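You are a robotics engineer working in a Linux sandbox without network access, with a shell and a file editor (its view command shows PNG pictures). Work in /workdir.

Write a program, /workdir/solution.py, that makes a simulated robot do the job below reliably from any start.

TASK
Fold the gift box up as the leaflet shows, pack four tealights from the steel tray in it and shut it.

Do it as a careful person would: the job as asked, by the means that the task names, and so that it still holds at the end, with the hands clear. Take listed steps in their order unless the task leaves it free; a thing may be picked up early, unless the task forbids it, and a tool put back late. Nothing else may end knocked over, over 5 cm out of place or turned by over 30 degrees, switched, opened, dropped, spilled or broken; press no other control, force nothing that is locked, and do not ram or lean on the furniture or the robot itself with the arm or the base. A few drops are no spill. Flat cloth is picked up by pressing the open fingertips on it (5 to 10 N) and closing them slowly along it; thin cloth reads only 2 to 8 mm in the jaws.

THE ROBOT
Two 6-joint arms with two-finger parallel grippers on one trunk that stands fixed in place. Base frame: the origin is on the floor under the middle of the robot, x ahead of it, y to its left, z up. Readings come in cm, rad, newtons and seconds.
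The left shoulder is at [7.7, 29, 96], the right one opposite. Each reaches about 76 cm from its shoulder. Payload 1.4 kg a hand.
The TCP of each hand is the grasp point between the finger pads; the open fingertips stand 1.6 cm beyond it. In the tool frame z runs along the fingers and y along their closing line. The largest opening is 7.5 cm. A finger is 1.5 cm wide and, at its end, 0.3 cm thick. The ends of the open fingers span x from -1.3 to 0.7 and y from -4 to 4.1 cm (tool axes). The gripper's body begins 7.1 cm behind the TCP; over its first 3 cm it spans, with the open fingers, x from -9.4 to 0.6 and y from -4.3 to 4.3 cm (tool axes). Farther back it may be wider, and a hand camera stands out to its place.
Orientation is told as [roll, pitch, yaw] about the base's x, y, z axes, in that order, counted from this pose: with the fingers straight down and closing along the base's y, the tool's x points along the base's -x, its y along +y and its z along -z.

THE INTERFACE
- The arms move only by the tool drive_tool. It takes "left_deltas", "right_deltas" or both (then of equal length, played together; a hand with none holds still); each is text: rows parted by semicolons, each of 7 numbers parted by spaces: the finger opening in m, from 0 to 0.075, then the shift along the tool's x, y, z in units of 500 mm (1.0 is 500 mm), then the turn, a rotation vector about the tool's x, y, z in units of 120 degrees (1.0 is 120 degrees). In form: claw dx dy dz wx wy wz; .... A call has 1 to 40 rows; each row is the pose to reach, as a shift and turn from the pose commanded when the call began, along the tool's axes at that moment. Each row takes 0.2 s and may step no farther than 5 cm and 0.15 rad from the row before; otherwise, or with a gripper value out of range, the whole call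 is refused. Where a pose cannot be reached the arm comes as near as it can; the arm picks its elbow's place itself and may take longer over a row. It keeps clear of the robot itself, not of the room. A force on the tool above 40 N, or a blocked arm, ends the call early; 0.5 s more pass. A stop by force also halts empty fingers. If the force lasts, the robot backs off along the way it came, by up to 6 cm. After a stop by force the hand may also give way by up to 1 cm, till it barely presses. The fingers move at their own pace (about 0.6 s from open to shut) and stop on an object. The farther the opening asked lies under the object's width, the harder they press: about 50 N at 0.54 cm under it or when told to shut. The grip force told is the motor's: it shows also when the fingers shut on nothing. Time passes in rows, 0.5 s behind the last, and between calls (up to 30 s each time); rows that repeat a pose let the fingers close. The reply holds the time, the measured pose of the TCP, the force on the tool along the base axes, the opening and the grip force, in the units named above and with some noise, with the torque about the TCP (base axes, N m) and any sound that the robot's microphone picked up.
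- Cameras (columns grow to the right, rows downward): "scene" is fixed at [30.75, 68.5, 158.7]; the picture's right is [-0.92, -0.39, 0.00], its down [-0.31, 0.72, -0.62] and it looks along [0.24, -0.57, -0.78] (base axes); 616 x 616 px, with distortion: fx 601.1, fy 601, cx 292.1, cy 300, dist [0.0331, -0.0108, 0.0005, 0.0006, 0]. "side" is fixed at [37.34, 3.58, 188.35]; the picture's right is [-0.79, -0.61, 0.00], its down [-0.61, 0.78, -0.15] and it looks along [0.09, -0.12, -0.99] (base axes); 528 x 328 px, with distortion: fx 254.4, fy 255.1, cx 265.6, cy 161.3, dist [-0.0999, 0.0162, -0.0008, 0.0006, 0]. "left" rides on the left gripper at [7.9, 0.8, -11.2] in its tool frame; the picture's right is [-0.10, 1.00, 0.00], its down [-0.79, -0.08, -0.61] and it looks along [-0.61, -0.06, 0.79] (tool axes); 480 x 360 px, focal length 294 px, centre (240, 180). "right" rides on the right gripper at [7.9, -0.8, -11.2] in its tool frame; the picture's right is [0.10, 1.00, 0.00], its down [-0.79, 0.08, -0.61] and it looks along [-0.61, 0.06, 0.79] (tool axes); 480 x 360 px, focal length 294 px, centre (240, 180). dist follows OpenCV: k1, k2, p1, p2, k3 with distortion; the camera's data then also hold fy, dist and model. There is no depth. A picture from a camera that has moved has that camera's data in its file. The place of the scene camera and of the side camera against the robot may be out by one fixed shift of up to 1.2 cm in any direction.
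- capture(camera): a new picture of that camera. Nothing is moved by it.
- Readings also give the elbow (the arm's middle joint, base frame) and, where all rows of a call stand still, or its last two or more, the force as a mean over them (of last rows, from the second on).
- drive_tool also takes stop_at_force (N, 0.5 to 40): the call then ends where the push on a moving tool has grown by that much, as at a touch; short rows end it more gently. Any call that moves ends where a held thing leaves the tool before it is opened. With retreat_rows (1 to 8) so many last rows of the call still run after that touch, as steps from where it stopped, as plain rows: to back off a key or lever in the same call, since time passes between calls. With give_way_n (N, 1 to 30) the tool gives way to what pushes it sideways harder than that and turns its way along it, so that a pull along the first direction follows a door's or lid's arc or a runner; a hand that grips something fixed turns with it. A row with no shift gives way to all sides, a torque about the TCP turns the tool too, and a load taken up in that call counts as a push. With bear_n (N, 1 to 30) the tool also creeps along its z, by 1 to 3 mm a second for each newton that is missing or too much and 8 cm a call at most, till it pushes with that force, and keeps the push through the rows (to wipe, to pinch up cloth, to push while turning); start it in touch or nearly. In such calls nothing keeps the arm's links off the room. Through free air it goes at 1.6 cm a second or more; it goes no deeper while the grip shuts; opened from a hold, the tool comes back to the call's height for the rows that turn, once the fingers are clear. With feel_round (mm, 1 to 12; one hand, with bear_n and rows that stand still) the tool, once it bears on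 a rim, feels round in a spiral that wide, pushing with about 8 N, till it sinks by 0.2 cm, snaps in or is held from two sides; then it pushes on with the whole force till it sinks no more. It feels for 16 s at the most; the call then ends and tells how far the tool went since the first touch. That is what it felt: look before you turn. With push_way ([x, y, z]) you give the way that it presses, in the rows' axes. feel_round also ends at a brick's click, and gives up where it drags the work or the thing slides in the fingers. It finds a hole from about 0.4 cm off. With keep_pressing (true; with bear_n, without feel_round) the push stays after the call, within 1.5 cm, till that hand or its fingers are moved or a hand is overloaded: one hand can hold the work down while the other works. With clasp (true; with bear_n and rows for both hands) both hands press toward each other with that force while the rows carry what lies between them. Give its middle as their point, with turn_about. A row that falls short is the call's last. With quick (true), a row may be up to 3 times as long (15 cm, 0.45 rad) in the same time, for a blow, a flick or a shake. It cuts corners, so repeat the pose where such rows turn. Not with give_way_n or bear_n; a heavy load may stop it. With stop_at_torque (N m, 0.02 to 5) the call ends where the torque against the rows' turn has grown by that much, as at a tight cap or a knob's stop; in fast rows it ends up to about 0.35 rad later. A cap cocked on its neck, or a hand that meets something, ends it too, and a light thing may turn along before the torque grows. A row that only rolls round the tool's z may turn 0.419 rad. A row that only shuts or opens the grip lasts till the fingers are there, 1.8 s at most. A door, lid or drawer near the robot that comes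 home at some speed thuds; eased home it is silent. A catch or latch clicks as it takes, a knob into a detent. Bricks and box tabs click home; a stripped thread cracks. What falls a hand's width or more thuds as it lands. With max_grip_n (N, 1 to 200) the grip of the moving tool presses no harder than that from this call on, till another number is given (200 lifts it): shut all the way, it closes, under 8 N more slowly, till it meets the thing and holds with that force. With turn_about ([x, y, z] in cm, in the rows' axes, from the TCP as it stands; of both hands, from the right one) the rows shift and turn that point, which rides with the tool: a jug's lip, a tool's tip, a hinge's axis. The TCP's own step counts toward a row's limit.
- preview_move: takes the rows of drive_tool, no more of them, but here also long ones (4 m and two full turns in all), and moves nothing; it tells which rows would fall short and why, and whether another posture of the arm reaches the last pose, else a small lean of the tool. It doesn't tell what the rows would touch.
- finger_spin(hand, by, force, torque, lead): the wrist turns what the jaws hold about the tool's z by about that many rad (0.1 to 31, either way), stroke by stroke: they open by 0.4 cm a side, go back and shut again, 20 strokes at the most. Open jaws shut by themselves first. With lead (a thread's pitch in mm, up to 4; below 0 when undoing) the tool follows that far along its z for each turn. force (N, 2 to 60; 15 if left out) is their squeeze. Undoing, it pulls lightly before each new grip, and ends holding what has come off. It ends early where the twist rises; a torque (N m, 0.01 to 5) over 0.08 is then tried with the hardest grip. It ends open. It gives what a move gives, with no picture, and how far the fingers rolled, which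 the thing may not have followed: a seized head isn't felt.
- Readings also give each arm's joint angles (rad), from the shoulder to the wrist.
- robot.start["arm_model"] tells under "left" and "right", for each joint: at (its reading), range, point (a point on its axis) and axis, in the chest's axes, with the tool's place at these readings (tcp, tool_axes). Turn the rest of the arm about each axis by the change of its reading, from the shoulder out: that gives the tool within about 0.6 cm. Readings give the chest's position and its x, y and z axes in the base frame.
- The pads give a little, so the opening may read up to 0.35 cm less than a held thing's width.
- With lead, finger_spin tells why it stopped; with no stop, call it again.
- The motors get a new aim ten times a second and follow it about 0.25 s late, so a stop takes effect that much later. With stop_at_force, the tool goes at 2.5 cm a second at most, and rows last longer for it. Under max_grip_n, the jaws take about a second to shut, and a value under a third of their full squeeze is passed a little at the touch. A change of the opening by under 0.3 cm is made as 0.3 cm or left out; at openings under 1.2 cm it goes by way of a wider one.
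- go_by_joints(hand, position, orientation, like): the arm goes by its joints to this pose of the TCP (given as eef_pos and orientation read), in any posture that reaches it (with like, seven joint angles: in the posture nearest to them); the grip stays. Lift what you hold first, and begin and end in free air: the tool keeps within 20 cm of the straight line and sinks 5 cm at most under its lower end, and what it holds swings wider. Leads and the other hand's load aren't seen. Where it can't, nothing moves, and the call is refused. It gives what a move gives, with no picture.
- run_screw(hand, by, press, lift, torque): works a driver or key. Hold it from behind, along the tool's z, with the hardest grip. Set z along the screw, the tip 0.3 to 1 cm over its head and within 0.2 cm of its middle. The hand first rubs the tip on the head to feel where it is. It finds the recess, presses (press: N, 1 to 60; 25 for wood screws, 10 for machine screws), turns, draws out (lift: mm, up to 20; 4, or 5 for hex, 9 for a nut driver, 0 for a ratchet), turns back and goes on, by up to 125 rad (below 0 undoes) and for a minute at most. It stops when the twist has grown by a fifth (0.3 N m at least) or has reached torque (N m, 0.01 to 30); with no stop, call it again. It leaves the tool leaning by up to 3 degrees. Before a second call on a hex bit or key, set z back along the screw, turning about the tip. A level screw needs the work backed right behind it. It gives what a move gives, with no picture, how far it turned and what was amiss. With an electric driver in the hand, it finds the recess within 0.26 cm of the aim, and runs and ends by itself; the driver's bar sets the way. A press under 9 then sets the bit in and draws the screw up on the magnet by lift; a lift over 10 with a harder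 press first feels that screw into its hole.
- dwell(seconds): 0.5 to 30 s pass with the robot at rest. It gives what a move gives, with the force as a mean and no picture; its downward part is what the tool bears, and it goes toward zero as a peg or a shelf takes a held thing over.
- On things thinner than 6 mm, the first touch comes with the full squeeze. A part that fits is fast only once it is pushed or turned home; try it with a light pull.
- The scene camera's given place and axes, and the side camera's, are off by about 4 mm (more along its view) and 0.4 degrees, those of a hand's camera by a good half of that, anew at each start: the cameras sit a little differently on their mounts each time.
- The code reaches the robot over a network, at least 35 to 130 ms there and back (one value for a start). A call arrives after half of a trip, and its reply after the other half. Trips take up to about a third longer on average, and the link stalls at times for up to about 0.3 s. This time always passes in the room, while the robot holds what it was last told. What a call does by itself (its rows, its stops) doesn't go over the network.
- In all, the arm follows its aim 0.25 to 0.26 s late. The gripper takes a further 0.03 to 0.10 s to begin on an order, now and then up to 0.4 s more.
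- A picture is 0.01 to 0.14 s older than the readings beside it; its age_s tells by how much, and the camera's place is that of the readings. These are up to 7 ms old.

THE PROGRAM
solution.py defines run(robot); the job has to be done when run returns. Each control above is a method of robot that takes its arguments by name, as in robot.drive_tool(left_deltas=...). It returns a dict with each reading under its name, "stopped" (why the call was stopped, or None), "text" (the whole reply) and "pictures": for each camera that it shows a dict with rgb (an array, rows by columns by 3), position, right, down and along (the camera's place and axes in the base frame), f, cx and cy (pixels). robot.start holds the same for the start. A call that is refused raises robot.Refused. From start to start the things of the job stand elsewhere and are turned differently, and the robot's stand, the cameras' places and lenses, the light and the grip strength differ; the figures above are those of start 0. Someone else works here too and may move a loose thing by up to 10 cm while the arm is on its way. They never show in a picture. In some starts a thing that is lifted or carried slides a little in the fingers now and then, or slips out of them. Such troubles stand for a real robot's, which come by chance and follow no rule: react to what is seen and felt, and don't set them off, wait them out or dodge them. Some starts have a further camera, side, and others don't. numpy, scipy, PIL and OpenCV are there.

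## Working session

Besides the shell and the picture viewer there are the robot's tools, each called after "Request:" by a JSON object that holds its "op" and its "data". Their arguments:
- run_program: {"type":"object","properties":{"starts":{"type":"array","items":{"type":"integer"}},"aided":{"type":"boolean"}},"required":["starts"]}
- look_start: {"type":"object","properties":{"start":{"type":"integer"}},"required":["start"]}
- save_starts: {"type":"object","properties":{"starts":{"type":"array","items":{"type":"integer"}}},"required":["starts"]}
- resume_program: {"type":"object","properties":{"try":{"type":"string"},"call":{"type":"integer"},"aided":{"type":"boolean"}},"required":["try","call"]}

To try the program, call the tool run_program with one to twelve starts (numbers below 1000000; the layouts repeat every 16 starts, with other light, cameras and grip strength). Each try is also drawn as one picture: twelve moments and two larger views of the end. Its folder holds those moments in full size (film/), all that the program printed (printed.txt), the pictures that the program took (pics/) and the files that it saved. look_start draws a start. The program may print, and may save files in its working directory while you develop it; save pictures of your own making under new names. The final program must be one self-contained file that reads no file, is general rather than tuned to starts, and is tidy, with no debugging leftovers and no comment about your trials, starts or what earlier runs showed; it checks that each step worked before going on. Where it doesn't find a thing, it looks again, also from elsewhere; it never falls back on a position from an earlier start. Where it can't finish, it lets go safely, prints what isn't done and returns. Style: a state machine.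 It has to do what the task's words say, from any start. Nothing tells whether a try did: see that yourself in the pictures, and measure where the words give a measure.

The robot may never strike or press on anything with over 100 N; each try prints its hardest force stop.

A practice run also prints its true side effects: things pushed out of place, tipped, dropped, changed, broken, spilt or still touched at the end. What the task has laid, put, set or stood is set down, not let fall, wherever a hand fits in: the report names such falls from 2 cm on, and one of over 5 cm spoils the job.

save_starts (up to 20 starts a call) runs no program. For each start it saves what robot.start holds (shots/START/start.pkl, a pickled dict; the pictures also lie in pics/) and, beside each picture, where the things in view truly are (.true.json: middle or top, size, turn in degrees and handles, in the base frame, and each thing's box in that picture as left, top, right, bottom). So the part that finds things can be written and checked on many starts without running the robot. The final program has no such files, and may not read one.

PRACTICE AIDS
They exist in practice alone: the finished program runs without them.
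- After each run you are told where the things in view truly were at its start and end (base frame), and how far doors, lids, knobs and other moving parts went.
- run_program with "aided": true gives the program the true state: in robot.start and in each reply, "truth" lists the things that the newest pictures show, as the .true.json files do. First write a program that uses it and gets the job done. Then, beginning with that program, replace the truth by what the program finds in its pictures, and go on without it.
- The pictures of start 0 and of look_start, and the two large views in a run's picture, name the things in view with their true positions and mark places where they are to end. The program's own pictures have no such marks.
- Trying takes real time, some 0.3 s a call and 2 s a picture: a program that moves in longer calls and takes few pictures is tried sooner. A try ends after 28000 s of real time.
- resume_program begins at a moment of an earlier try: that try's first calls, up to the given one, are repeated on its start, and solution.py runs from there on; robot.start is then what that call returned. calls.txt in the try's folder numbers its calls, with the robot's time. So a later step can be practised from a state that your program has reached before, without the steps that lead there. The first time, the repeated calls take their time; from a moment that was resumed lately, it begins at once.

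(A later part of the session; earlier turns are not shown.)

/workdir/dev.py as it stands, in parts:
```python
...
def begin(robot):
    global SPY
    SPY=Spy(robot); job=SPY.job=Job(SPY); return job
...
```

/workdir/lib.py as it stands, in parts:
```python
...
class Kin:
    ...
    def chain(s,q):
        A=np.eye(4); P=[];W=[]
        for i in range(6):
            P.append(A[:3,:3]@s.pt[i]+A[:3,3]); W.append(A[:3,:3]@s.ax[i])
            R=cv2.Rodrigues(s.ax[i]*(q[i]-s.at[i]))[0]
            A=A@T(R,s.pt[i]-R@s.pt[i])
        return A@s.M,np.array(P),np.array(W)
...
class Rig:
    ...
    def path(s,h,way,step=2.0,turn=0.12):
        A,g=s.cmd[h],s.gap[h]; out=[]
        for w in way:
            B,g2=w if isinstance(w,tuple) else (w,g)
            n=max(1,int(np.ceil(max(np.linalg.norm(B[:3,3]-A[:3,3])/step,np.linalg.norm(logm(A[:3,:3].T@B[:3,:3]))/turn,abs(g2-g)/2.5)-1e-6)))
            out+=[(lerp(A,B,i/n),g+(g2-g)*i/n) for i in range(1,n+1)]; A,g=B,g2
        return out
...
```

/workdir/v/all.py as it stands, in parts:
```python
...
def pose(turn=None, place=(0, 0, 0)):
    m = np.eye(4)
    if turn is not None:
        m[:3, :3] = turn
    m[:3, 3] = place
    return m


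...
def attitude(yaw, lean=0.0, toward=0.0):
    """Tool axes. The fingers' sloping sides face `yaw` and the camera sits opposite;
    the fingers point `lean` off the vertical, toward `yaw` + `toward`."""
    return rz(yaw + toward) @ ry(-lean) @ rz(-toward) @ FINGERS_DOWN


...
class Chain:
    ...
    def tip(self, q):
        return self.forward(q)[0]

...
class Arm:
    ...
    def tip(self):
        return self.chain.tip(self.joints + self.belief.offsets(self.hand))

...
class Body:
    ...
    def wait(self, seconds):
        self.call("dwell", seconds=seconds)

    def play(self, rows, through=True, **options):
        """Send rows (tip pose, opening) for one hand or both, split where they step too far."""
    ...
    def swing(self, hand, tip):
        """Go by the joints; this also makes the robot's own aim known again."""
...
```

```bash
cd /workdir && ls runs/064_start2 && head -c 1500 runs/064_start2/calls.txt && echo && cut -c1-170 runs/064_start2/trace.txt | head -70
```

```text
all.py
calls.txt
cp
film
film.png
log.txt
looks
pics
printed.txt
solution.py
trace.txt
1 1.2 s go_by_joints
2 2.4 s go_by_joints
3 2.5 s capture
4 2.6 s capture
5 2.7 s capture
6 2.9 s capture
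7 6.2 s go_by_joints
8 7.2 s go_by_joints
9 9.0 s drive_tool
10 9.1 s capture
11 11.0 s drive_tool
12 11.1 s capture
13 12.7 s drive_tool
14 13.5 s drive_tool
15 14.3 s drive_tool
16 15.2 s drive_tool
17 17.1 s drive_tool
18 19.5 s drive_tool
19 21.5 s drive_tool
20 22.5 s go_by_joints
21 23.3 s drive_tool
22 23.4 s capture
23 24.5 s go_by_joints
24 25.9 s go_by_joints
25 25.9 s capture
26 27.3 s drive_tool
27 27.4 s capture
28 28.9 s drive_tool
29 29.7 s drive_tool
30 30.5 s drive_tool
31 32.5 s drive_tool
32 34.6 s drive_tool
33 38.0 s drive_tool
34 41.7 s drive_tool
35 41.8 s capture
36 43.3 s drive_tool
37 44.2 s drive_tool
38 46.2 s drive_tool
39 48.4 s drive_tool
40 50.8 s drive_tool
41 52.9 s drive_tool
42 56.9 s drive_tool
43 57.0 s capture
44 58.5 s drive_tool
45 59.4 s drive_tool
46 60.2 s drive_tool
47 62.2 s drive_tool
48 64.3 s drive_tool
49 67.3 s drive_tool
50 67.5 s capture
51 69.0 s drive_tool
52 69.8 s drive_tool
53 70.6 s drive_tool
54 71.4 s drive_tool
55 73.4 s drive_tool
56 75.4 s drive_tool
57 77.6 s drive_tool
58 79.4 s drive_tool
59 80.2 s drive_tool
60 84.2 s drive_tool
61 84.3 s capture
62 87.2 s drive_tool
63 88.1 s drive_tool
64 90.1 s drive_tool
65 92.4 s drive_tool
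66 94.8 s drive_tool
67 96.9 s drive_tool
68 97.7 s drive_tool
69 101.7 s drive_tool
70 101.8 s capture
71 104.6 s drive_tool
72 105.5 s drive_tool
73 106.3 s drive_tool
74 107.1 
[1] 1 survey/swing go_by l -8.7,12.9,30.2 err 9.3,25.0,10.2 g7.5 N0 |  | 32.5 18.7 6
[2] 2 survey/swing go_by r -8.9,-33.7,29.9 err 5.3,10.5,10.3 g7.5 N0 |  | 32.5 18.7 6
[7] 6 park/swing go_by l 0.1,23.4,24.6 err -3.4,19.3,-5.1 g7.5 N0 |  | 32.5 18.7 6
[8] 7 approach/swing go_by r -6.7,-48.2,27.0 err -4.4,-5.6,-2.1 g7.5 N0 |  | 32.5 18.7 6
[9] 9 locate_tray/approach r -6.9,-48.2,26.8 err 0.5,-0.2,-0.2 g0.0 N43 |  | 32.5 18.7 6
[11] 11 move_tray_aside/slide_tray r -4.2,-50.9,13.1 err -0.2,-0.1,-0.3 g0.0 N43 |  | 32.5 18.7 6
[13] 13 move_tray_aside/slide_tray r -4.1,-51.9,3.6 err -0.4,-0.1,-0.3 g0.0 N42 |  | 32.5 18.7 6
[14] 14 slide_tray/settle r -3.7,-51.8,3.7 err 0.0,-0.0,-0.2 g0.0 N43 |  | 32.5 18.7 6
[15] 14 slide_tray/settle r -3.9,-51.7,3.9 err -0.2,0.1,-0.0 g0.0 N42 |  | 32.5 18.7 6
[16] 15 slide_tray/settle r -3.8,-51.8,3.8 err -0.1,-0.0,-0.1 g0.0 N42 |  | 32.5 18.7 6
[17] 17 move_tray_aside/slide_tray r -3.9,-51.8,-0.2 err -0.2,-0.0,-0.6 g0.0 N42 |  | 32.5 18.7 6
[18] 20 move_tray_aside/slide_tray r -4.9,-64.2,-0.2 err -0.4,-0.3,-0.6 g0.0 N41 |  | 32.5 18.7 6
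[19] 22 move_tray_aside/slide_tray r -4.5,-64.2,11.8 err 0.3,-0.0,-0.0 g0.0 N42 |  | 32.5 18.7 6
[20] 22 approach/swing go_by r -7.7,-61.7,25.6 err -2.9,2.4,13.8 g0.0 N42 |  | 32.5 18.7 6
[21] 23 locate_tray/approach r -8.5,-61.2,25.6 err 0.4,-0.1,0.2 g0.0 N42 |  | 32.5 18.7 6
[23] 24 park/swing go_by r -9.6,-60.4,24.0 err -0.8,0.7,-1.4 g0.0 N42 |  | 32.5 18.7 6
[24] 26 approach/swing go_by l 7.8,0.3,14.1 err 8.3,-22.9,-9.9 g7.5 N0 |  | 32.5 18.7 6
[26] 27 raise_side/fold_up l 8.7,-0.0,8.3 err -0.4,-0.0,-0.2 g7.5 N0 |  | 32.5 18.7 6
[28] 29 pinch/press_down l 9.1,0.2,0.8 err -0.6,0.2,-0.2 g7.5 N0 |  | 32.5 18.7 6
[29] 30 press_down/settle l 9.7,0.1,0.8 err -0.0,0.1,-0.2 g7.5 N0 |  | 32.5 18.7 6
[30] 30 press_down/settle l 9.7,0.1,0.9 err 0.0,0.1,-0.1 g7.5 N0 |  | 32.5 18.7 6
[31] 32 pinch/press_down l 9.3,-0.1,-0.0 err -0.4,-0.1,-0.2 g7.5 N0 |  | 32.5 18.7 6
[32] 35 fold_up/pinch l 9.2,-0.2,0.0 err -0.0,-0.2,-0.1 g7.2 N15 |  | 32.5 18.7 6
[33] 38 fold_up/pinch l 8.3,-0.0,1.3 err -0.5,-0.0,-0.4 g6.7 N11 | s+=37 | 32.5 18.7 6
[34] 42 pinch/release l 9.2,0.0,8.4 err 0.0,0.0,-0.1 g7.5 N0 | s+=15 | 32.5 18.7 6
[36] 43 pinch/press_down l 9.2,0.1,0.9 err -0.6,0.1,-0.1 g7.5 N0 | s+=11 | 32.7 18.7 6
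[37] 44 press_down/settle l 9.9,-0.0,0.8 err 0.1,-0.0,-0.2 g7.5 N0 |  | 33.3 18.5 7
[38] 46 pinch/press_down l 9.9,-0.1,-0.1 err 0.1,-0.1,-0.2 g7.5 N0 | s+=2 | 33.3 18.5 7 tilt 2
[39] 48 fold_up/pinch l 9.8,-0.2,-0.1 err 0.3,-0.2,-0.3 g5.9 N6 | s+=-0 | 33.3 18.5 7
[40] 51 fold_up/pinch l 8.8,-0.1,0.4 err -0.5,-0.1,-0.6 g4.5 N0 | s+=8 | 33.3 18.5 7
[41] 53 fold_up/pinch l 8.2,-0.0,0.9 err -0.5,-0.0,-0.9 g4.0 N0 |  | 33.4 18.5 7
[42] 57 pinch/release l 9.9,-0.1,8.4 err 0.7,-0.1,-0.1 g7.3 N0 |  | 33.2 18.5 7
[44] 58 pinch/press_down l 9.6,0.1,0.9 err -0.3,0.1,-0.1 g7.3 N0 |  | 33.2 18.5 7
[45] 59 press_down/settle l 10.2,-0.2,0.9 err 0.3,-0.2,-0.1 g7.3 N0 |  | 33.2 18.5 7
[46] 60 press_down/settle l 9.8,0.1,1.0 err -0.2,0.1,-0.0 g7.3 N0 |  | 33.2 18.5 7
[47] 62 pinch/press_down l 9.6,-0.0,-0.2 err -0.3,-0.0,-0.3 g7.3 N0 | bk=1 s+=4 | 33.2 18.5 7 tilt 4
[48] 64 fold_up/pinch l 10.0,-0.2,-0.3 err 0.6,-0.2,-0.5 g5.6 N6 | bk=0 s+=-0 | 33.1 18.5 7
[49] 67 pinch/release l 9.1,0.2,8.5 err -0.0,0.2,-0.0 g7.5 N0 | s+=8 | 32.9 18.5 7
[51] 69 pinch/press_down l 9.4,0.2,0.8 err -0.5,0.2,-0.2 g7.5 N0 |  | 32.9 18.5 7
[52] 70 press_down/settle l 10.1,-0.1,0.9 err 0.2,-0.1,-0.1 g7.5 N0 |  | 32.9 18.5 7
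[53] 71 press_down/settle l 9.7,0.0,1.0 err -0.3,0.0,-0.0 g7.5 N0 |  | 32.9 18.5 7
[54] 71 press_down/settle l 9.9,-0.1,0.9 err -0.0,-0.1,-0.1 g7.5 N0 |  | 32.9 18.5 7
[55] 73 pinch/press_down l 9.4,-0.1,-0.3 err -0.5,-0.1,-0.5 g7.5 N0 |  | 32.9 18.5 7
[56] 75 fold_up/pinch l 9.2,-0.2,-0.4 err -0.0,-0.2,-0.5 g7.1 N15 |  | 32.9 18.5 7
[57] 78 fold_up/pinch l 8.6,-0.1,0.3 err -0.5,-0.1,-0.7 g6.9 N10 | s+=30 | 32.9 18.5 7
[58] 79 fold_up/pinch l 8.0,0.1,1.1 err -0.5,0.1,-0.7 g6.0 N8 | s+=55 | 32.9 18.5 7
[59] 80 fold_up/pinch l 8.1,-0.1,1.2 err -0.3,-0.1,-0.8 g5.3 N7 | s+=52 | 32.5 18.5 6
[60] 84 pinch/release l 9.9,-0.2,8.4 err 0.7,-0.2,-0.1 g7.3 N0 | s+=24 | 32.0 18.5 6
[62] 87 pinch/press_down l 9.5,0.5,1.1 err -0.3,0.5,0.1 g7.3 N0 | s+=15 | 32.1 18.5 6 tilt 1
[63] 88 press_down/settle l 9.9,-0.0,1.0 err 0.0,-0.0,-0.0 g7.3 N0 |  | 32.5 18.3 6
[64] 90 pinch/press_down l 9.8,0.1,-0.3 err -0.0,0.1,-0.4 g7.3 N1 | s+=2 | 32.3 18.3 5 tilt 2
[65] 92 fold_up/pinch l 9.8,-0.1,-0.3 err 0.4,-0.1,-0.4 g5.7 N6 | s+=-0 | 32.4 18.3 5
[66] 95 fold_up/pinch l 9.0,0.0,0.2 err -0.2,0.0,-0.8 g4.5 N0 | s+=10 | 32.4 18.3 5
[67] 97 fold_up/pinch l 8.4,0.1,0.8 err -0.2,0.1,-1.0 g4.1 N0 |  | 32.4 18.3 5
[68] 98 fold_up/pinch l 8.2,0.2,0.8 err -0.4,0.2,-1.2 g3.6 N0 |  | 32.4 18.3 5
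[69] 102 pinch/release l 9.8,-0.1,8.4 err 0.7,-0.1,-0.1 g7.5 N0 |  | 32.0 18.2 5
[71] 105 pinch/press_down l 9.4,0.3,0.8 err -0.6,0.3,-0.2 g7.5 N0 |  | 32.0 18.2 5
[72] 106 press_down/settle l 10.0,0.0,0.8 err 0.1,0.0,-0.2 g7.5 N0 |  | 32.0 18.2 5
[73] 106 press_down/settle l 9.8,0.1,0.9 err -0.1,0.1,-0.1 g7.5 N0 |  | 32.0 18.2 5
[74] 107 press_down/settle l 10.3,-0.2,1.2 err 0.3,-0.2,0.2 g7.5 N0 |  | 32.0 18.2 5
[75] 109 pinch/press_down l 9.3,0.0,-0.4 err -0.6,0.0,-0.5 g7.5 N0 |  | 32.0 18.2 5
[76] 111 fold_up/pinch l 9.4,-0.1,-0.4 err 0.1,-0.1,-0.6 g7.4 N12 |  | 32.0 18.2 5
[77] 113 fold_up/pinch l 8.7,-0.0,0.4 err -0.3,-0.0,-0.6 g7.1 N10 | s+=33 | 32.0 18.2 5
[78] 114 fold_up/pinch l 7.9,0.1,1.2 err -0.5,0.1,-0.7 g6.2 N7 | s+=59 | 31.9 18.2 5
[79] 115 fold_up/pinch l 7.9,0.0,1.2 err -0.4,0.0,-0.8 g5.4 N6 | s+=56 | 31.3 18.2 4
[80] 119 pinch/release l 9.9,-0.2,8.4 err 0.7,-0.2,-0.1 g7.5 N0 | s+=27 | 30.7 18.2 4
[82] 122 pinch/press_down l 9.2,0.4,0.8 err -0.4,0.4,-0.2 g7.5 N0 | s+=24 | 30.6 18.2 3
[83] 123 press_down/settle l 9.8,-0.1,0.9 err 0.3,-0.1,-0.1 g7.5 N0 |  | 30.6 18.2 3
[84] 124 press_down/settle l 9.5,0.0,1.0 err -0.0,0.0,-0.0 g7.5 N0 |  | 30.6 18.2 3
[85] 126 pinch/press_down l 9.0,0.1,-0.4 err -0.5,0.1,-0.5 g7.5 N0 |  | 30.6 18.2 3
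```

```bash
cd /workdir && cat src/c_pictures.py
```

```text
# ---------------------------------------------------------------- pictures

# Kinds of edges: card before the table, card before card, the dark cut face, and a crease.
FREE, BACKED, CUT, CREASE = range(4)
TWIN_CREASES = [NAMES.index("rim"), NAMES.index("inner")]  # too close together to be told apart


class View:
    """A picture with its lens, and the arm readings that go with it."""

    def __init__(self, name, picture, joints, gaps):
        self.name, self.joints, self.gaps = name, joints, gaps
        self.rgb = picture["rgb"]
        axes = np.c_[picture["right"], picture["down"], picture["along"]]
        self.told = pose(Rotation.from_matrix(axes).as_matrix(), picture["position"])
        self.focal = np.array([picture["f"], picture.get("fy", picture["f"])])
        self.centre = np.array([picture["cx"], picture["cy"]]) - 0.5
        self.dist = picture.get("dist")
        light = np.log(cv2.GaussianBlur(self.rgb.astype(np.float32), (0, 0), 0.7) + 8)
        # Red over blue, red over green and brightness, all as logarithms.
        self.tones = np.dstack([light[..., 0] - light[..., 2], light[..., 0] - light[..., 1],
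                                light.mean(-1)])
        self.card = self.card_tone()

    def card_tone(self):
        tones = self.tones.reshape(-1, 3)[::7]
        warm, red, bright = tones.T
        brown = (warm > 0.25) & (warm < 0.85) & (red > 0.08) & (red < 0.33) & (bright > 4.3)
        if brown.sum() < 30:
            return np.array([0.48, 0.18, 5.0])
        tone = np.array([np.percentile(warm[brown], 70, method="nearest"), 0, 0])
        for _ in range(3):
            tone = np.median(tones[brown & (np.abs(warm - tone[0]) < 0.09)], 0)
        return tone

    def is_card(self, tones):
        warm, red, bright = np.moveaxis(tones - self.card, -1, 0)
        return (warm > -0.15) & (warm < 0.35) & (np.abs(red - 0.02) < 0.11) & (bright > -1.3)

    def is_finger(self, tones):
        warm, _, bright = np.moveaxis(tones - self.card, -1, 0)
        return (bright < -0.55) & (warm < -0.15)

    def distortion(self, xy):
        k1, k2, p1, p2, k3 = self.dist
        x, y = xy[..., 0], xy[..., 1]
        r = np.minimum(x * x + y * y, 3.0)
        gain = k1 * r + k2 * r ** 2 + k3 * r ** 3
        return np.stack([x * gain + 2 * p1 * x * y + p2 * (r + 2 * x * x),
                         y * gain + p1 * (r + 2 * y * y) + 2 * p2 * x * y], -1)

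    def project(self, camera, points):
        local = apply(inverse(camera), points)
        xy = local[..., :2] / np.maximum(local[..., 2:], 1e-3)
        if self.dist is not None:
            xy = xy + self.distortion(xy)
        return np.where(local[..., 2:] > 1, xy * self.focal + self.centre, -1e4)

    def rays(self, camera, pixels):
        seen = xy = (np.asarray(pixels, float) - self.centre) / self.focal
        if self.dist is not None:
            for _ in range(8):
                xy = seen - self.distortion(xy)
        return xy @ camera[:3, :2].T + camera[:3, 2]

    def inside(self, pixels, margin=4):
        size = np.array(self.rgb.shape[1::-1])
        return ((pixels > margin) & (pixels < size - 1 - margin)).all(-1)

    def sample(self, pixels):
        pixels = pixels.astype(np.float32)
        return cv2.remap(self.tones, pixels[..., 0], pixels[..., 1], cv2.INTER_LINEAR,
                         borderMode=cv2.BORDER_REPLICATE)

    def chart(self, camera, grid):
        """The tones at a grid of points, and which of those lie in the picture."""
        pixels = self.project(camera, grid)
        return self.sample(pixels), self.inside(pixels)

    def card_edges(self, camera, poses):
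        """The card's edges and creases that should show: points, pixels, outward normals in the
        picture, panel indices, kinds, and pixels per cm."""
        parts = [(apply(poses[name], panel.samples), panel.tangents @ poses[name][:3, :3].T,
                  np.tile(poses[name][:3, 2], (len(panel.samples), 1)), panel.on_crease,
                  np.full(len(panel.samples), i)) for i, (name, panel) in enumerate(PANELS.items())]
        parts = [np.concatenate(part) for part in zip(*parts)]
        shown = self.inside(self.project(camera, parts[0]), 6)
        points, tangents, faces, creased, index = (part[shown] for part in parts)
        sight, outward = points - camera[:3, 3], np.cross(tangents, faces)
        scales = self.focal[0] / (sight @ camera[:3, 2])
        facing = -(sight * outward).sum(1) / np.linalg.norm(np.cross(sight, tangents), axis=1)
        from_above = (sight * faces).sum(1) < 0
        cut = ~creased & (facing * CARD * scales > 1.6)
        height = np.select([cut, creased & from_above], [0.5, 1], from_above != (facing > 0))
        points = points + faces * CARD * height[:, None]
        pixels = self.project(camera, points)
        along = self.project(camera, points + 0.05 * tangents) - pixels
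        along /= np.linalg.norm(along, axis=1)[:, None] + 1e-9
        normals = np.c_[-along[:, 1], along[:, 0]] * np.where(from_above, 1, -1)[:, None]
        steps = np.array([np.where(cut, 0, np.where(creased, -0.3 * scales, -1)),
                          np.full(len(cut), 2.5), np.full(len(cut), 5.0)])
        probes = (pixels + steps[..., None] * normals).reshape(-1, 2)
        hit, depth = (a.reshape(3, -1) for a in first_hits(poses, camera[:3, 3], self.rays(camera, probes)))
        kinds = np.select([
            (hit[0] != index) | (depth[0] < self.focal[0] / scales - 1.5),
            cut & (hit[1] != PARENTS[index]) & ((hit[2] < 0) | (depth[2] > depth[0] + 0.6) | (hit[2] == index)),
            (hit[1] < 0) & (hit[2] < 0),
            (hit[1] >= 0) & (hit[2] >= 0) & (depth[1] > depth[0] + 2),
            creased & from_above & (hit[2] == PARENTS[index]) & (scales > 6) & ~np.isin(index, TWIN_CREASES)],
            [-1, CUT, FREE, BACKED, CREASE], -1)
        keep = kinds >= 0
        keep[keep] = ~self.is_finger(self.sample((pixels - 3 * normals)[None, keep])[0]) if keep.any() else []
        return [a[keep] for a in (points, pixels, normals, index, kinds, scales)]

    def find_edges(self, pixels, normals, kinds, scales, reach):
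        """How far along its normal each edge is found, and whether it is found."""
        steps = np.arange(-reach - 12, reach + 12.01, 0.5)
        lines = pixels[:, None] + steps[:, None] * normals[:, None]
        along = (np.c_[-normals[:, 1], normals[:, 0]] * np.clip(0.15 * scales, 0.75, 3)[:, None])[:, None]
        tones = sum(self.sample(lines + k * along) for k in (-2, -1, 0, 1, 2)) / 5
        rows, middle = np.arange(len(pixels))[:, None], np.arange(24, len(steps) - 24)

        def at(offset):
            return tones[rows, middle + np.round(2 * np.reshape(offset, (-1, 1))).astype(int)]

        near, far, change = (at(-3) + at(-2)) / 2, (at(3) + at(2)) / 2, at(1) - at(-1)
        onto_table = (self.is_card(near) & (near[..., 0] - far[..., 0] > 0.1)
                      & (far[..., 2] > self.card[2] - 0.7))
        width = np.clip(np.where(kinds == CUT, 0.27, 0.45) * scales, 2.5, 12)
        before, after = at(-width), at(width)
        dip = (np.minimum(before, after) - (at(-width / 3) + at(0) + at(width / 3)) / 3)[..., 2]
        score = np.choose(kinds[:, None], [
            onto_table * (np.maximum(change[..., 2], -0.5 * change[..., 2]) + 0.5 * (near - far)[..., 0]
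                          - 0.3 * change[..., 0]),
            (self.is_card(near) & self.is_card(far)) * np.abs(change[..., 2]) * 1.4,
            (self.is_card(before) | self.is_card(after)) * dip * 0.7,
            (self.is_card(before) & self.is_card(after) & (dip < 0.3)) * dip * 3])
        steps = steps[middle]
        best = np.argmax(score * (1 - 0.4 * (steps / reach) ** 2), 1)
        peak = np.clip(best, 1, len(steps) - 2)
        a, b, c = (score[rows[:, 0], peak + k] for k in (-1, 0, 1))
        fine = np.clip(0.5 * (c - a) / np.maximum(2 * b - a - c, 1e-6), -0.5, 0.5)
        return steps[peak] + 0.5 * fine, (best == peak) & (b > 0.1)

    def on_level(self, camera, pixels, height):
        """Where the pixels' rays meet a level plane."""
        rays = self.rays(camera, pixels)
        return camera[:3, 3] + rays * (height - camera[2, 3]) / np.minimum(rays[..., 2:], -0.05)

    def find_tealights(self, camera, height):
        """The middles of pale discs of wax in pink rings, the wax lying at that height."""
        warm, red, _ = np.moveaxis(self.tones, -1, 0)
        pink = (red > 0.4) & (red > warm + 0.03)
        labels, count = ndimage.label(ndimage.binary_fill_holes(pink) & ~pink)
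        middles = []
        for i, window in enumerate(ndimage.find_objects(labels)):
            rows, columns = np.nonzero(labels[window] == i + 1)
            if len(rows) < 6:
                continue
            pixels = np.c_[columns + window[1].start, rows + window[0].start]
            points = self.on_level(camera, pixels, height)
            radii = 2 * np.sqrt(np.maximum(np.linalg.eigvalsh(np.cov(points[:, :2].T)), 0))
            if radii[0] > 0.65 * radii[1] and 0.8 < radii.mean() < 2.0:
                middles.append(points.mean(0))
        return middles

    def find_fingertip(self, expected):
        """The end of a dark finger that enters the picture from below, or None."""
        left, top = np.round(expected).astype(int) - 16
        bright = self.tones[top:top + 40, left:left + 33, 2]
        dark, ground = np.percentile(bright[-6:], 20), np.median(bright[:8])
        if ground - dark < 0.7 or bright[:5].min() < ground - 0.35:
            return None
        labels, _ = ndimage.label(np.exp(bright) < (np.exp(dark) + np.exp(ground)) / 2)
        rows, columns = np.nonzero(labels == np.bincount(labels[-1][labels[-1] > 0]).argmax())
        end = columns[rows <= rows.min() + 3]
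        if np.ptp(end) > 13:
            return None
        return np.array([left + end.mean(), top + rows.min() - 0.5])


# ---------------------------------------------------------------- finding shapes on the table

CELL = 0.5  # the side of a chart's cell
TRAY_SIZE, TRAY_RIM, TRAY_FLOOR, WAX = (17.0, 19.0), 1.2, 0.4, 2.1


def level_grid(middle, half, height):
    steps = np.arange(-round(half / CELL), round(half / CELL) + 1) * CELL
    x, y = np.meshgrid(middle[0] + steps, middle[1] + steps)
    return np.dstack([x, y, np.full_like(x, height)])


def stencil(polygons, half):
    """A chart that is 1 inside the polygons; their origin is its middle."""
    cells = round(half / CELL)
    chart = np.zeros((2 * cells + 1, 2 * cells + 1), np.float32)
    for polygon in polygons:
        corners = np.round((np.clip(polygon, -200, 200) / CELL + cells) * 8).astype(np.int32)
        cv2.fillConvexPoly(chart, corners, 1.0, shift=3)
    return chart


def best_match(pairs, turns):
    """The shift and turn at which patterns agree best with their charts, and how well."""
    scores = 0
    for chart, pattern in pairs:
        middle = (len(pattern) // 2,) * 2
        scores = scores + np.array([cv2.matchTemplate(chart.astype(np.float32), cv2.warpAffine(
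            pattern, cv2.getRotationMatrix2D(middle, -float(turn), 1), pattern.shape), cv2.TM_CCORR)
            for turn in turns])
    k, row, column = np.unravel_index(scores.argmax(), scores.shape)
    return (np.array([column, row]) - scores.shape[1] // 2) * CELL, turns[k], scores.max()


def find_tray(view, camera, near, table):
    """The middle of a rim of the tray's size, or None."""
    tones, shown = view.chart(camera, level_grid(near, 28, table + TRAY_RIM))
    rough = cv2.morphologyEx(tones[..., 2], cv2.MORPH_GRADIENT, np.ones((2, 2), np.uint8))
    rough = np.minimum(rough / 0.3, 1)
    corners = np.array([(1, 1), (-1, 1), (-1, -1), (1, -1)])
    rim, outside, around = (stencil([corners * (np.array(TRAY_SIZE) / 2 + grown)], 16)
                            - stencil([corners * (np.array(TRAY_SIZE) / 2 + grown - 1)], 16)
                            for grown in (0.25, 1.75, 2.75))
    pattern = rim / rim.sum() - (outside + around) / (outside + around).sum()
    offset, _, score = best_match([(rough * shown, pattern)], np.arange(0, 180, 3))
    return np.r_[near[:2] + offset, table + TRAY_FLOOR] if score > 0.33 else None
```

```bash
cd /workdir && cat > solution.py <<'EOF'
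import sys; sys.path.insert(0,'/workdir')
import dev, pickle
from dev import *
def run(robot):
    job=dev.begin(robot); rng=np.random.default_rng(1); log=[]
    for hand,s in (('left',1),('right',-1)):
        arm=job.arms[hand]
        for base,yaw,lean in (((38,s*16,90),90*s,0),((44,s*30,92),0,10),((36,s*8,90),-90*s,25)):
            job.swing(hand,pose(attitude(yaw,lean),base)); q0=arm.aim.copy(); q=q0.copy()
            log.append((hand,'swing',q.copy(),arm.joints.copy()))
            for i in range(14):
                size=rng.choice([0.01,0.025,0.06,0.1]); n=int(rng.choice([1,3,6]))
                q1=q0+np.clip(q-q0+size*rng.choice([-1,1],6)*rng.uniform(0.5,1,6),-0.12,0.12)
                job.play({hand:[(arm.chain.tip(q+(q1-q)*(k+1)/n),7.5) for k in range(n)]}); q=q1
                log.append((hand,n,q.copy(),arm.joints.copy()))
                if i%5==4: job.wait(1); log.append((hand,'wait',q.copy(),arm.joints.copy()))
            arm.aim=q
        job.swing(hand,pose(attitude(0),(30,s*36,98)))
    pickle.dump(log,open('ident.pkl','wb'))
EOF
```

```text
(no output)
```

Request:
{"op": "run_program", "data": {"starts": [0,2,4,7,9,10]}}

```text
start 0: the program ran to its end; ended at 138 s after 104 calls; force stops 0; side effects: none; picture: runs/065_start0/film.png
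truly, at the start (base frame, cm): gift box middle [52.7, 27.2, 74.1], turned -170.0 degrees; tealight middle [52.4, -17.1, 75.4], turned 69.0 degrees; gift box inside top [52.7, 27.1, 74.3], turned -170.0 degrees; tealight middle [53.8, -26.0, 75.4], turned 29.0 degrees; tealight middle [44.3, -18.4, 75.4], turned 49.0 degrees; tealight middle [45.7, -27.3, 75.4], turned 9.0 degrees; gift box right back ear middle [44.3, 14.5, 74.1], turned to 0.0 degrees (shut 90.0, open 0.0); gift box right lid wing middle [47.3, 3.9, 74.1], turned to 0.0 degrees (shut 90.0, open 0.0); gift box right side middle [42.3, 25.3, 74.1], turned to 0.0 degrees (shut 90.0, open 0.0); gift box back wall middle [54.7, 16.4, 74.1], turned to -0.0 degrees (shut 90.0, open 0.0); leaflet middle [48.0, -64.4, 125.3], turned -180.0 degrees; gift box lid middle [56.6, 6.0, 74.1], turned to 0.0 degrees (shut 90.0, open 0.0); gift box right front ear middle [40.3, 36.4, 74.1], turned to -0.0 degrees (shut 90.0, open 0.0); gift box lid flap middle [58.5, -3.9, 74.1], turned to 0.0 degrees (shut 90.0, open 0.0); gift box front wall middle [50.7, 38.1, 74.1], turned to -0.0 degrees (shut 90.0, open 0.0); gift box left back ear middle [65.1, 18.3, 74.1], turned to 0.0 degrees (shut 90.0, open 0.0)
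truly, at the end (base frame, cm): gift box middle [52.7, 27.2, 74.1], turned -170.0 degrees; tealight middle [52.4, -17.1, 75.4], turned 69.0 degrees; gift box inside top [52.7, 27.1, 74.3], turned -170.0 degrees; tealight middle [53.8, -26.0, 75.4], turned 29.0 degrees; tealight middle [44.3, -18.4, 75.4], turned 49.0 degrees; tealight middle [45.7, -27.3, 75.4], turned 9.0 degrees; gift box right front ear middle [40.3, 36.4, 74.1], turned to -0.0 degrees (shut 90.0, open 0.0); gift box right side middle [42.3, 25.3, 74.1], turned to 0.0 degrees (shut 90.0, open 0.0); gift box wall top middle [50.2, 40.8, 74.1], turned to -0.0 degrees (shut 90.0, open 0.0); gift box front wall middle [50.7, 38.1, 74.1], turned to -0.0 degrees (shut 90.0, open 0.0); gift box inner wall middle [49.7, 43.5, 74.1], turned to 0.0 degrees (shut 90.0, open 0.0); steel tray middle [49.0, -22.2, 74.6], turned -171.0 degrees; gift box right back ear middle [44.3, 14.5, 74.1], turned to 0.0 degrees (shut 90.0, open 0.0); leaflet middle [48.0, -64.4, 125.3], turned -180.0 degrees; gift box left front ear middle [61.0, 40.2, 74.1], turned to -0.0 degrees (shut 90.0, open 0.0); gift box back wall middle [54.7, 16.4, 74.1], turned to -0.0 degrees (shut 90.0, open 0.0)
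truly, parts that move: gift box right back ear turns from 90 (shut) to 0 (open) degrees: 0 at the start, 0 to 0 on the way, 0 at the end; gift box right lid wing turns from 90 (shut) to 0 (open) degrees: 0 at the start, 0 to 0 on the way, 0 at the end; gift box right side turns from 90 (shut) to 0 (open) degrees: 0 at the start, 0 to 0 on the way, 0 at the end; gift box back wall turns from 90 (shut) to 0 (open) degrees: -0 at the start, -0 to -0 on the way, -0 at the end; gift box lid turns from 90 (shut) to 0 (open) degrees: 0 at the start, 0 to 0 on the way, 0 at the end; gift box right front ear turns from 90 (shut) to 0 (open) degrees: -0 at the start, -0 to -0 on the way, -0 at the end; gift box lid flap turns from 90 (shut) to 0 (open) degrees: 0 at the start, 0 to 0 on the way, 0 at the end; gift box front wall turns from 90 (shut) to 0 (open) degrees: -0 at the start, -0 to -0 on the way, -0 at the end

start 2: the program ran to its end; ended at 138 s after 104 calls; force stops 0; side effects: none; picture: runs/065_start2/film.png
truly, at the start (base frame, cm): gift box middle [32.5, 18.7, 74.1], turned 6.0 degrees; tealight middle [30.2, -35.4, 75.4], turned 116.0 degrees; gift box inside top [32.5, 18.9, 74.3], turned 6.0 degrees; tealight middle [38.9, -37.6, 75.4], turned 76.0 degrees; tealight middle [40.9, -29.6, 75.4], turned 96.0 degrees; tealight middle [32.2, -27.4, 75.4], turned 136.0 degrees; steel tray middle [35.5, -32.5, 74.6], turned -104.0 degrees; gift box inner wall middle [34.3, 2.3, 74.1], turned to 0.0 degrees (shut 90.0, open 0.0); gift box left front ear middle [23.3, 6.4, 74.1], turned to -0.0 degrees (shut 90.0, open 0.0); gift box wall top middle [34.0, 5.0, 74.1], turned to -0.0 degrees (shut 90.0, open 0.0); gift box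 front wall middle [33.7, 7.7, 74.1], turned to -0.0 degrees (shut 90.0, open 0.0); gift box left side middle [22.0, 17.6, 74.1], turned to -0.0 degrees (shut 90.0, open 0.0); gift box right front ear middle [44.3, 8.7, 74.1], turned to -0.0 degrees (shut 90.0, open 0.0); gift box right side middle [43.0, 19.9, 74.1], turned to 0.0 degrees (shut 90.0, open 0.0); leaflet middle [61.3, 8.7, 87.3], turned -106.0 degrees; gift box left back ear middle [20.8, 28.5, 74.1], turned to 0.0 degrees (shut 90.0, open 0.0)
truly, at the end (base frame, cm): gift box middle [32.5, 18.7, 74.1], turned 6.0 degrees; tealight middle [30.2, -35.4, 75.4], turned 116.0 degrees; gift box inside top [32.5, 18.9, 74.3], turned 6.0 degrees; tealight middle [38.9, -37.6, 75.4], turned 76.0 degrees; tealight middle [40.9, -29.6, 75.4], turned 96.0 degrees; tealight middle [32.2, -27.4, 75.4], turned 136.0 degrees; steel tray middle [35.5, -32.5, 74.6], turned -104.0 degrees; gift box lid middle [30.1, 40.2, 74.1], turned to 0.0 degrees (shut 90.0, open 0.0); gift box back wall middle [31.3, 29.7, 74.1], turned to -0.0 degrees (shut 90.0, open 0.0); gift box left lid wing middle [20.6, 39.5, 74.1], turned to 0.0 degrees (shut 90.0, open 0.0); gift box right lid wing middle [39.6, 41.6, 74.1], turned to 0.0 degrees (shut 90.0, open 0.0); gift box left back ear middle [20.8, 28.5, 74.1], turned to 0.0 degrees (shut 90.0, open 0.0); gift box right back ear middle [41.8, 30.9, 74.1], turned to 0.0 degrees (shut 90.0, open 0.0); gift box lid flap middle [29.0, 50.3, 74.1], turned to 0.0 degrees (shut 90.0, open 0.0); gift box left side middle [22.0, 17.6, 74.1], turned to -0.0 degrees (shut 90.0, open 0.0); gift box right side middle [43.0, 19.9, 74.1], turned to 0.0 degrees (shut 90.0, open 0.0)
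truly, parts that move: gift box inner wall turns from 90 (shut) to 0 (open) degrees: 0 at the start, 0 to 0 on the way, 0 at the end; gift box left front ear turns from 90 (shut) to 0 (open) degrees: -0 at the start, -0 to -0 on the way, -0 at the end; gift box wall top turns from 90 (shut) to 0 (open) degrees: -0 at the start, -0 to -0 on the way, -0 at the end; gift box front wall turns from 90 (shut) to 0 (open) degrees: -0 at the start, -0 to -0 on the way, -0 at the end; gift box left side turns from 90 (shut) to 0 (open) degrees: -0 at the start, -0 to -0 on the way, -0 at the end; gift box right front ear turns from 90 (shut) to 0 (open) degrees: -0 at the start, -0 to -0 on the way, -0 at the end; gift box right side turns from 90 (shut) to 0 (open) degrees: 0 at the start, 0 to 0 on the way, 0 at the end; gift box left back ear turns from 90 (shut) to 0 (open) degrees: 0 at the start, 0 to 0 on the way, 0 at the end

start 4: the program ran to its end; ended at 140 s after 104 calls; force stops 0; side effects: none; picture: runs/065_start4/film.png
truly, at the start (base frame, cm): gift box middle [36.0, 14.0, 74.1], turned -172.0 degrees; tealight middle [29.7, -34.6, 75.4], turned 81.0 degrees; gift box inside top [36.0, 13.8, 74.3], turned -172.0 degrees; tealight middle [41.8, -36.0, 75.4], turned 61.0 degrees; tealight middle [35.9, -29.2, 75.4], turned 101.0 degrees; tealight middle [35.6, -41.4, 75.4], turned 41.0 degrees; steel tray middle [35.7, -35.3, 74.6], turned -139.0 degrees; gift box right lid wing middle [29.5, -9.1, 74.1], turned to 0.0 degrees (shut 90.0, open 0.0); gift box right back ear middle [27.1, 1.6, 74.1], turned to 0.0 degrees (shut 90.0, open 0.0); gift box lid middle [39.0, -7.5, 74.1], turned to 0.0 degrees (shut 90.0, open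 0.0); gift box back wall middle [37.5, 3.0, 74.1], turned to -0.0 degrees (shut 90.0, open 0.0); gift box right side middle [25.5, 12.5, 74.1], turned to 0.0 degrees (shut 90.0, open 0.0); gift box lid flap middle [40.4, -17.5, 74.1], turned to 0.0 degrees (shut 90.0, open 0.0); gift box left lid wing middle [48.5, -6.5, 74.1], turned to 0.0 degrees (shut 90.0, open 0.0); gift box left back ear middle [47.9, 4.5, 74.1], turned to 0.0 degrees (shut 90.0, open 0.0); gift box right front ear middle [24.0, 23.6, 74.1], turned to -0.0 degrees (shut 90.0, open 0.0)
truly, at the end (base frame, cm): gift box middle [36.0, 14.0, 74.1], turned -172.0 degrees; tealight middle [29.7, -34.6, 75.4], turned 81.0 degrees; gift box inside top [36.0, 13.8, 74.3], turned -172.0 degrees; tealight middle [41.8, -36.0, 75.4], turned 61.0 degrees; tealight middle [35.9, -29.2, 75.4], turned 101.0 degrees; tealight middle [35.6, -41.4, 75.4], turned 41.0 degrees; steel tray middle [35.7, -35.3, 74.6], turned -139.0 degrees; gift box inner wall middle [33.7, 30.3, 74.1], turned to 0.0 degrees (shut 90.0, open 0.0); gift box wall top middle [34.1, 27.6, 74.1], turned to -0.0 degrees (shut 90.0, open 0.0); gift box front wall middle [34.4, 24.9, 74.1], turned to -0.0 degrees (shut 90.0, open 0.0); gift box right front ear middle [24.0, 23.6, 74.1], turned to -0.0 degrees (shut 90.0, open 0.0); gift box left front ear middle [44.9, 26.6, 74.1], turned to -0.0 degrees (shut 90.0, open 0.0); gift box lid flap middle [40.4, -17.5, 74.1], turned to 0.0 degrees (shut 90.0, open 0.0); gift box right side middle [25.5, 12.5, 74.1], turned to 0.0 degrees (shut 90.0, open 0.0); gift box left side middle [46.4, 15.4, 74.1], turned to 0.0 degrees (shut 90.0, open 0.0); gift box right lid wing middle [29.5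, -9.1, 74.1], turned to 0.0 degrees (shut 90.0, open 0.0)
truly, parts that move: gift box right lid wing turns from 90 (shut) to 0 (open) degrees: 0 at the start, 0 to 0 on the way, 0 at the end; gift box right back ear turns from 90 (shut) to 0 (open) degrees: 0 at the start, 0 to 0 on the way, 0 at the end; gift box lid turns from 90 (shut) to 0 (open) degrees: 0 at the start, 0 to 0 on the way, 0 at the end; gift box back wall turns from 90 (shut) to 0 (open) degrees: -0 at the start, -0 to -0 on the way, -0 at the end; gift box right side turns from 90 (shut) to 0 (open) degrees: 0 at the start, 0 to 0 on the way, 0 at the end; gift box lid flap turns from 90 (shut) to 0 (open) degrees: 0 at the start, 0 to 0 on the way, 0 at the end; gift box left lid wing turns from 90 (shut) to 0 (open) degrees: 0 at the start, 0 to 0 on the way, 0 at the end; gift box left back ear turns from 90 (shut) to 0 (open) degrees: 0 at the start, 0 to 0 on the way, 0 at the end

start 7: the program ran to its end; ended at 139 s after 104 calls; force stops 0; side effects: none; picture: runs/065_start7/film.png
truly, at the start (base frame, cm): gift box middle [43.5, 22.7, 74.1], turned 177.0 degrees; tealight middle [51.2, -23.4, 75.4], turned 113.0 degrees; gift box inside top [43.5, 22.5, 74.3], turned 177.0 degrees; tealight middle [58.4, -28.9, 75.4], turned 73.0 degrees; tealight middle [53.4, -35.4, 75.4], turned 53.0 degrees; tealight middle [46.2, -29.9, 75.4], turned 93.0 degrees; gift box right lid wing middle [33.0, 1.2, 74.1], turned to 0.0 degrees (shut 90.0, open 0.0); gift box right back ear middle [32.5, 12.1, 74.1], turned to 0.0 degrees (shut 90.0, open 0.0); gift box lid middle [42.6, 1.1, 74.1], turned to 0.0 degrees (shut 90.0, open 0.0); gift box back wall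 middle [43.0, 11.6, 74.1], turned to -0.0 degrees (shut 90.0, open 0.0); gift box lid flap middle [42.1, -9.0, 74.1], turned to 0.0 degrees (shut 90.0, open 0.0); gift box right side middle [33.0, 23.1, 74.1], turned to 0.0 degrees (shut 90.0, open 0.0); gift box left lid wing middle [52.1, 0.3, 74.1], turned to 0.0 degrees (shut 90.0, open 0.0); gift box left back ear middle [53.6, 11.2, 74.1], turned to 0.0 degrees (shut 90.0, open 0.0); leaflet middle [48.0, -69.4, 125.3], turned -180.0 degrees; gift box right front ear middle [33.5, 34.4, 74.1], turned to -0.0 degrees (shut 90.0, open 0.0)
truly, at the end (base frame, cm): gift box middle [43.5, 22.7, 74.1], turned 177.0 degrees; tealight middle [51.2, -23.4, 75.4], turned 113.0 degrees; gift box inside top [43.5, 22.5, 74.3], turned 177.0 degrees; tealight middle [58.4, -28.9, 75.4], turned 73.0 degrees; tealight middle [53.4, -35.4, 75.4], turned 53.0 degrees; tealight middle [46.2, -29.9, 75.4], turned 93.0 degrees; gift box right front ear middle [33.5, 34.4, 74.1], turned to -0.0 degrees (shut 90.0, open 0.0); gift box right side middle [33.0, 23.1, 74.1], turned to 0.0 degrees (shut 90.0, open 0.0); gift box front wall middle [44.0, 33.7, 74.1], turned to -0.0 degrees (shut 90.0, open 0.0); gift box wall top middle [44.1, 36.5, 74.1], turned to -0.0 degrees (shut 90.0, open 0.0); gift box inner wall middle [44.2, 39.2, 74.1], turned to 0.0 degrees (shut 90.0, open 0.0); steel tray middle [52.3, -29.4, 74.6], turned -127.0 degrees; gift box right back ear middle [32.5, 12.1, 74.1], turned to 0.0 degrees (shut 90.0, open 0.0); gift box left front ear middle [54.5, 33.4, 74.1], turned to -0.0 degrees (shut 90.0, open 0.0); gift box back wall middle [43.0, 11.6, 74.1], turned to -0.0 degrees (shut 90.0, open 0.0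); gift box left side middle [54.1, 22.2, 74.1], turned to 0.0 degrees (shut 90.0, open 0.0)
truly, parts that move: gift box right lid wing turns from 90 (shut) to 0 (open) degrees: 0 at the start, 0 to 0 on the way, 0 at the end; gift box right back ear turns from 90 (shut) to 0 (open) degrees: 0 at the start, 0 to 0 on the way, 0 at the end; gift box lid turns from 90 (shut) to 0 (open) degrees: 0 at the start, 0 to 0 on the way, 0 at the end; gift box back wall turns from 90 (shut) to 0 (open) degrees: -0 at the start, -0 to -0 on the way, -0 at the end; gift box lid flap turns from 90 (shut) to 0 (open) degrees: 0 at the start, 0 to 0 on the way, 0 at the end; gift box right side turns from 90 (shut) to 0 (open) degrees: 0 at the start, 0 to 0 on the way, 0 at the end; gift box left lid wing turns from 90 (shut) to 0 (open) degrees: 0 at the start, 0 to 0 on the way, 0 at the end; gift box left back ear turns from 90 (shut) to 0 (open) degrees: 0 at the start, 0 to 0 on the way, 0 at the end

start 9: the program ran to its end; ended at 134 s after 104 calls; force stops 0; side effects: none; picture: runs/065_start9/film.png
truly, at the start (base frame, cm): gift box middle [48.7, 22.9, 74.1], turned 172.0 degrees; tealight middle [51.0, -31.9, 75.4], turned 115.0 degrees; gift box inside top [48.6, 22.7, 74.3], turned 172.0 degrees; tealight middle [61.8, -26.3, 75.4], turned 95.0 degrees; tealight middle [59.7, -34.2, 75.4], turned 75.0 degrees; tealight middle [53.1, -24.0, 75.4], turned 135.0 degrees; gift box right lid wing middle [36.0, 2.5, 74.1], turned to 0.0 degrees (shut 90.0, open 0.0); gift box right back ear middle [36.6, 13.5, 74.1], turned to 0.0 degrees (shut 90.0, open 0.0); gift box right side middle [38.2, 24.4, 74.1], turned to 0.0 degrees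 (shut 90.0, open 0.0); gift box lid middle [45.5, 1.5, 74.1], turned to -0.0 degrees (shut 90.0, open 0.0); gift box back wall middle [47.1, 11.9, 74.1], turned to -0.0 degrees (shut 90.0, open 0.0); gift box lid flap middle [44.1, -8.5, 74.1], turned to 0.0 degrees (shut 90.0, open 0.0); gift box left lid wing middle [54.9, -0.2, 74.1], turned to 0.0 degrees (shut 90.0, open 0.0); gift box right front ear middle [39.8, 35.5, 74.1], turned to -0.0 degrees (shut 90.0, open 0.0); gift box left back ear middle [57.5, 10.4, 74.1], turned to 0.0 degrees (shut 90.0, open 0.0); leaflet middle [53.0, -69.4, 125.3], turned -180.0 degrees
truly, at the end (base frame, cm): gift box middle [48.7, 22.9, 74.1], turned 172.0 degrees; tealight middle [51.0, -31.9, 75.4], turned 115.0 degrees; gift box inside top [48.6, 22.7, 74.3], turned 172.0 degrees; tealight middle [61.8, -26.3, 75.4], turned 95.0 degrees; tealight middle [59.7, -34.2, 75.4], turned 75.0 degrees; tealight middle [53.1, -24.0, 75.4], turned 135.0 degrees; gift box right front ear middle [39.8, 35.5, 74.1], turned to -0.0 degrees (shut 90.0, open 0.0); gift box right side middle [38.2, 24.4, 74.1], turned to 0.0 degrees (shut 90.0, open 0.0); gift box front wall middle [50.3, 33.8, 74.1], turned to -0.0 degrees (shut 90.0, open 0.0); gift box wall top middle [50.6, 36.5, 74.1], turned to -0.0 degrees (shut 90.0, open 0.0); gift box inner wall middle [51.0, 39.2, 74.1], turned to 0.0 degrees (shut 90.0, open 0.0); gift box right back ear middle [36.6, 13.5, 74.1], turned to 0.0 degrees (shut 90.0, open 0.0); steel tray middle [56.4, -29.1, 74.6], turned -105.0 degrees; gift box back wall middle [47.1, 11.9, 74.1], turned to -0.0 degrees (shut 90.0, open 0.0); gift box lid flap middle [44.1, -8.5, 74.1], turned to 0.0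 degrees (shut 90.0, open 0.0); gift box left front ear middle [60.7, 32.5, 74.1], turned to -0.0 degrees (shut 90.0, open 0.0)
truly, parts that move: gift box right lid wing turns from 90 (shut) to 0 (open) degrees: 0 at the start, 0 to 0 on the way, 0 at the end; gift box right back ear turns from 90 (shut) to 0 (open) degrees: 0 at the start, 0 to 0 on the way, 0 at the end; gift box right side turns from 90 (shut) to 0 (open) degrees: 0 at the start, 0 to 0 on the way, 0 at the end; gift box lid turns from 90 (shut) to 0 (open) degrees: -0 at the start, -0 to -0 on the way, -0 at the end; gift box back wall turns from 90 (shut) to 0 (open) degrees: -0 at the start, -0 to -0 on the way, -0 at the end; gift box lid flap turns from 90 (shut) to 0 (open) degrees: 0 at the start, 0 to 0 on the way, 0 at the end; gift box left lid wing turns from 90 (shut) to 0 (open) degrees: 0 at the start, 0 to 0 on the way, 0 at the end; gift box right front ear turns from 90 (shut) to 0 (open) degrees: -0 at the start, -0 to -0 on the way, -0 at the end

start 10: the program ran to its end; ended at 139 s after 104 calls; force stops 0; side effects: none; picture: runs/065_start10/film.png
truly, at the start (base frame, cm): gift box middle [42.3, 22.8, 74.1], turned -168.0 degrees; tealight middle [46.5, -35.2, 75.4], turned 78.0 degrees; gift box inside top [42.3, 22.6, 74.3], turned -168.0 degrees; tealight middle [37.7, -33.4, 75.4], turned 118.0 degrees; tealight middle [48.2, -27.2, 75.4], turned 98.0 degrees; tealight middle [39.4, -25.4, 75.4], turned 138.0 degrees; gift box right back ear middle [34.3, 9.8, 74.1], turned to 0.0 degrees (shut 90.0, open 0.0); gift box right side middle [32.0, 20.6, 74.1], turned to -0.0 degrees (shut 90.0, open 0.0); gift box right lid wing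 middle [37.6, -0.7, 74.1], turned to 0.0 degrees (shut 90.0, open 0.0); gift box back wall middle [44.7, 12.0, 74.1], turned to -0.0 degrees (shut 90.0, open 0.0); gift box lid middle [46.9, 1.7, 74.1], turned to 0.0 degrees (shut 90.0, open 0.0); gift box right front ear middle [29.6, 31.6, 74.1], turned to -0.0 degrees (shut 90.0, open 0.0); gift box left back ear middle [55.0, 14.3, 74.1], turned to 0.0 degrees (shut 90.0, open 0.0); gift box lid flap middle [49.0, -8.2, 74.1], turned to 0.0 degrees (shut 90.0, open 0.0); gift box left lid wing middle [56.3, 3.4, 74.1], turned to 0.0 degrees (shut 90.0, open 0.0); gift box front wall middle [40.0, 33.6, 74.1], turned to -0.0 degrees (shut 90.0, open 0.0)
truly, at the end (base frame, cm): gift box middle [42.3, 22.8, 74.1], turned -168.0 degrees; tealight middle [46.5, -35.2, 75.4], turned 78.0 degrees; gift box inside top [42.3, 22.6, 74.3], turned -168.0 degrees; tealight middle [37.7, -33.4, 75.4], turned 118.0 degrees; tealight middle [48.2, -27.2, 75.4], turned 98.0 degrees; tealight middle [39.4, -25.4, 75.4], turned 138.0 degrees; gift box right front ear middle [29.6, 31.6, 74.1], turned to -0.0 degrees (shut 90.0, open 0.0); gift box inner wall middle [38.8, 38.9, 74.1], turned to 0.0 degrees (shut 90.0, open 0.0); gift box wall top middle [39.4, 36.3, 74.1], turned to -0.0 degrees (shut 90.0, open 0.0); gift box front wall middle [40.0, 33.6, 74.1], turned to -0.0 degrees (shut 90.0, open 0.0); steel tray middle [42.9, -30.3, 74.6], turned -102.0 degrees; gift box right side middle [32.0, 20.6, 74.1], turned to -0.0 degrees (shut 90.0, open 0.0); gift box left front ear middle [50.2, 36.0, 74.1], turned to -0.0 degrees (shut 90.0, open 0.0); gift box left side middle [52.6, 25.1, 74.1], turned to 0.0 degrees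 (shut 90.0, open 0.0); gift box right back ear middle [34.3, 9.8, 74.1], turned to 0.0 degrees (shut 90.0, open 0.0); gift box back wall middle [44.7, 12.0, 74.1], turned to -0.0 degrees (shut 90.0, open 0.0)
truly, parts that move: gift box right back ear turns from 90 (shut) to 0 (open) degrees: 0 at the start, 0 to 0 on the way, 0 at the end; gift box right side turns from 90 (shut) to 0 (open) degrees: -0 at the start, -0 to -0 on the way, -0 at the end; gift box right lid wing turns from 90 (shut) to 0 (open) degrees: 0 at the start, 0 to 0 on the way, 0 at the end; gift box back wall turns from 90 (shut) to 0 (open) degrees: -0 at the start, -0 to -0 on the way, -0 at the end; gift box lid turns from 90 (shut) to 0 (open) degrees: 0 at the start, 0 to 0 on the way, 0 at the end; gift box right front ear turns from 90 (shut) to 0 (open) degrees: -0 at the start, -0 to -0 on the way, -0 at the end; gift box left back ear turns from 90 (shut) to 0 (open) degrees: 0 at the start, 0 to 0 on the way, 0 at the end; gift box lid flap turns from 90 (shut) to 0 (open) degrees: 0 at the start, 0 to 0 on the way, 0 at the end
```

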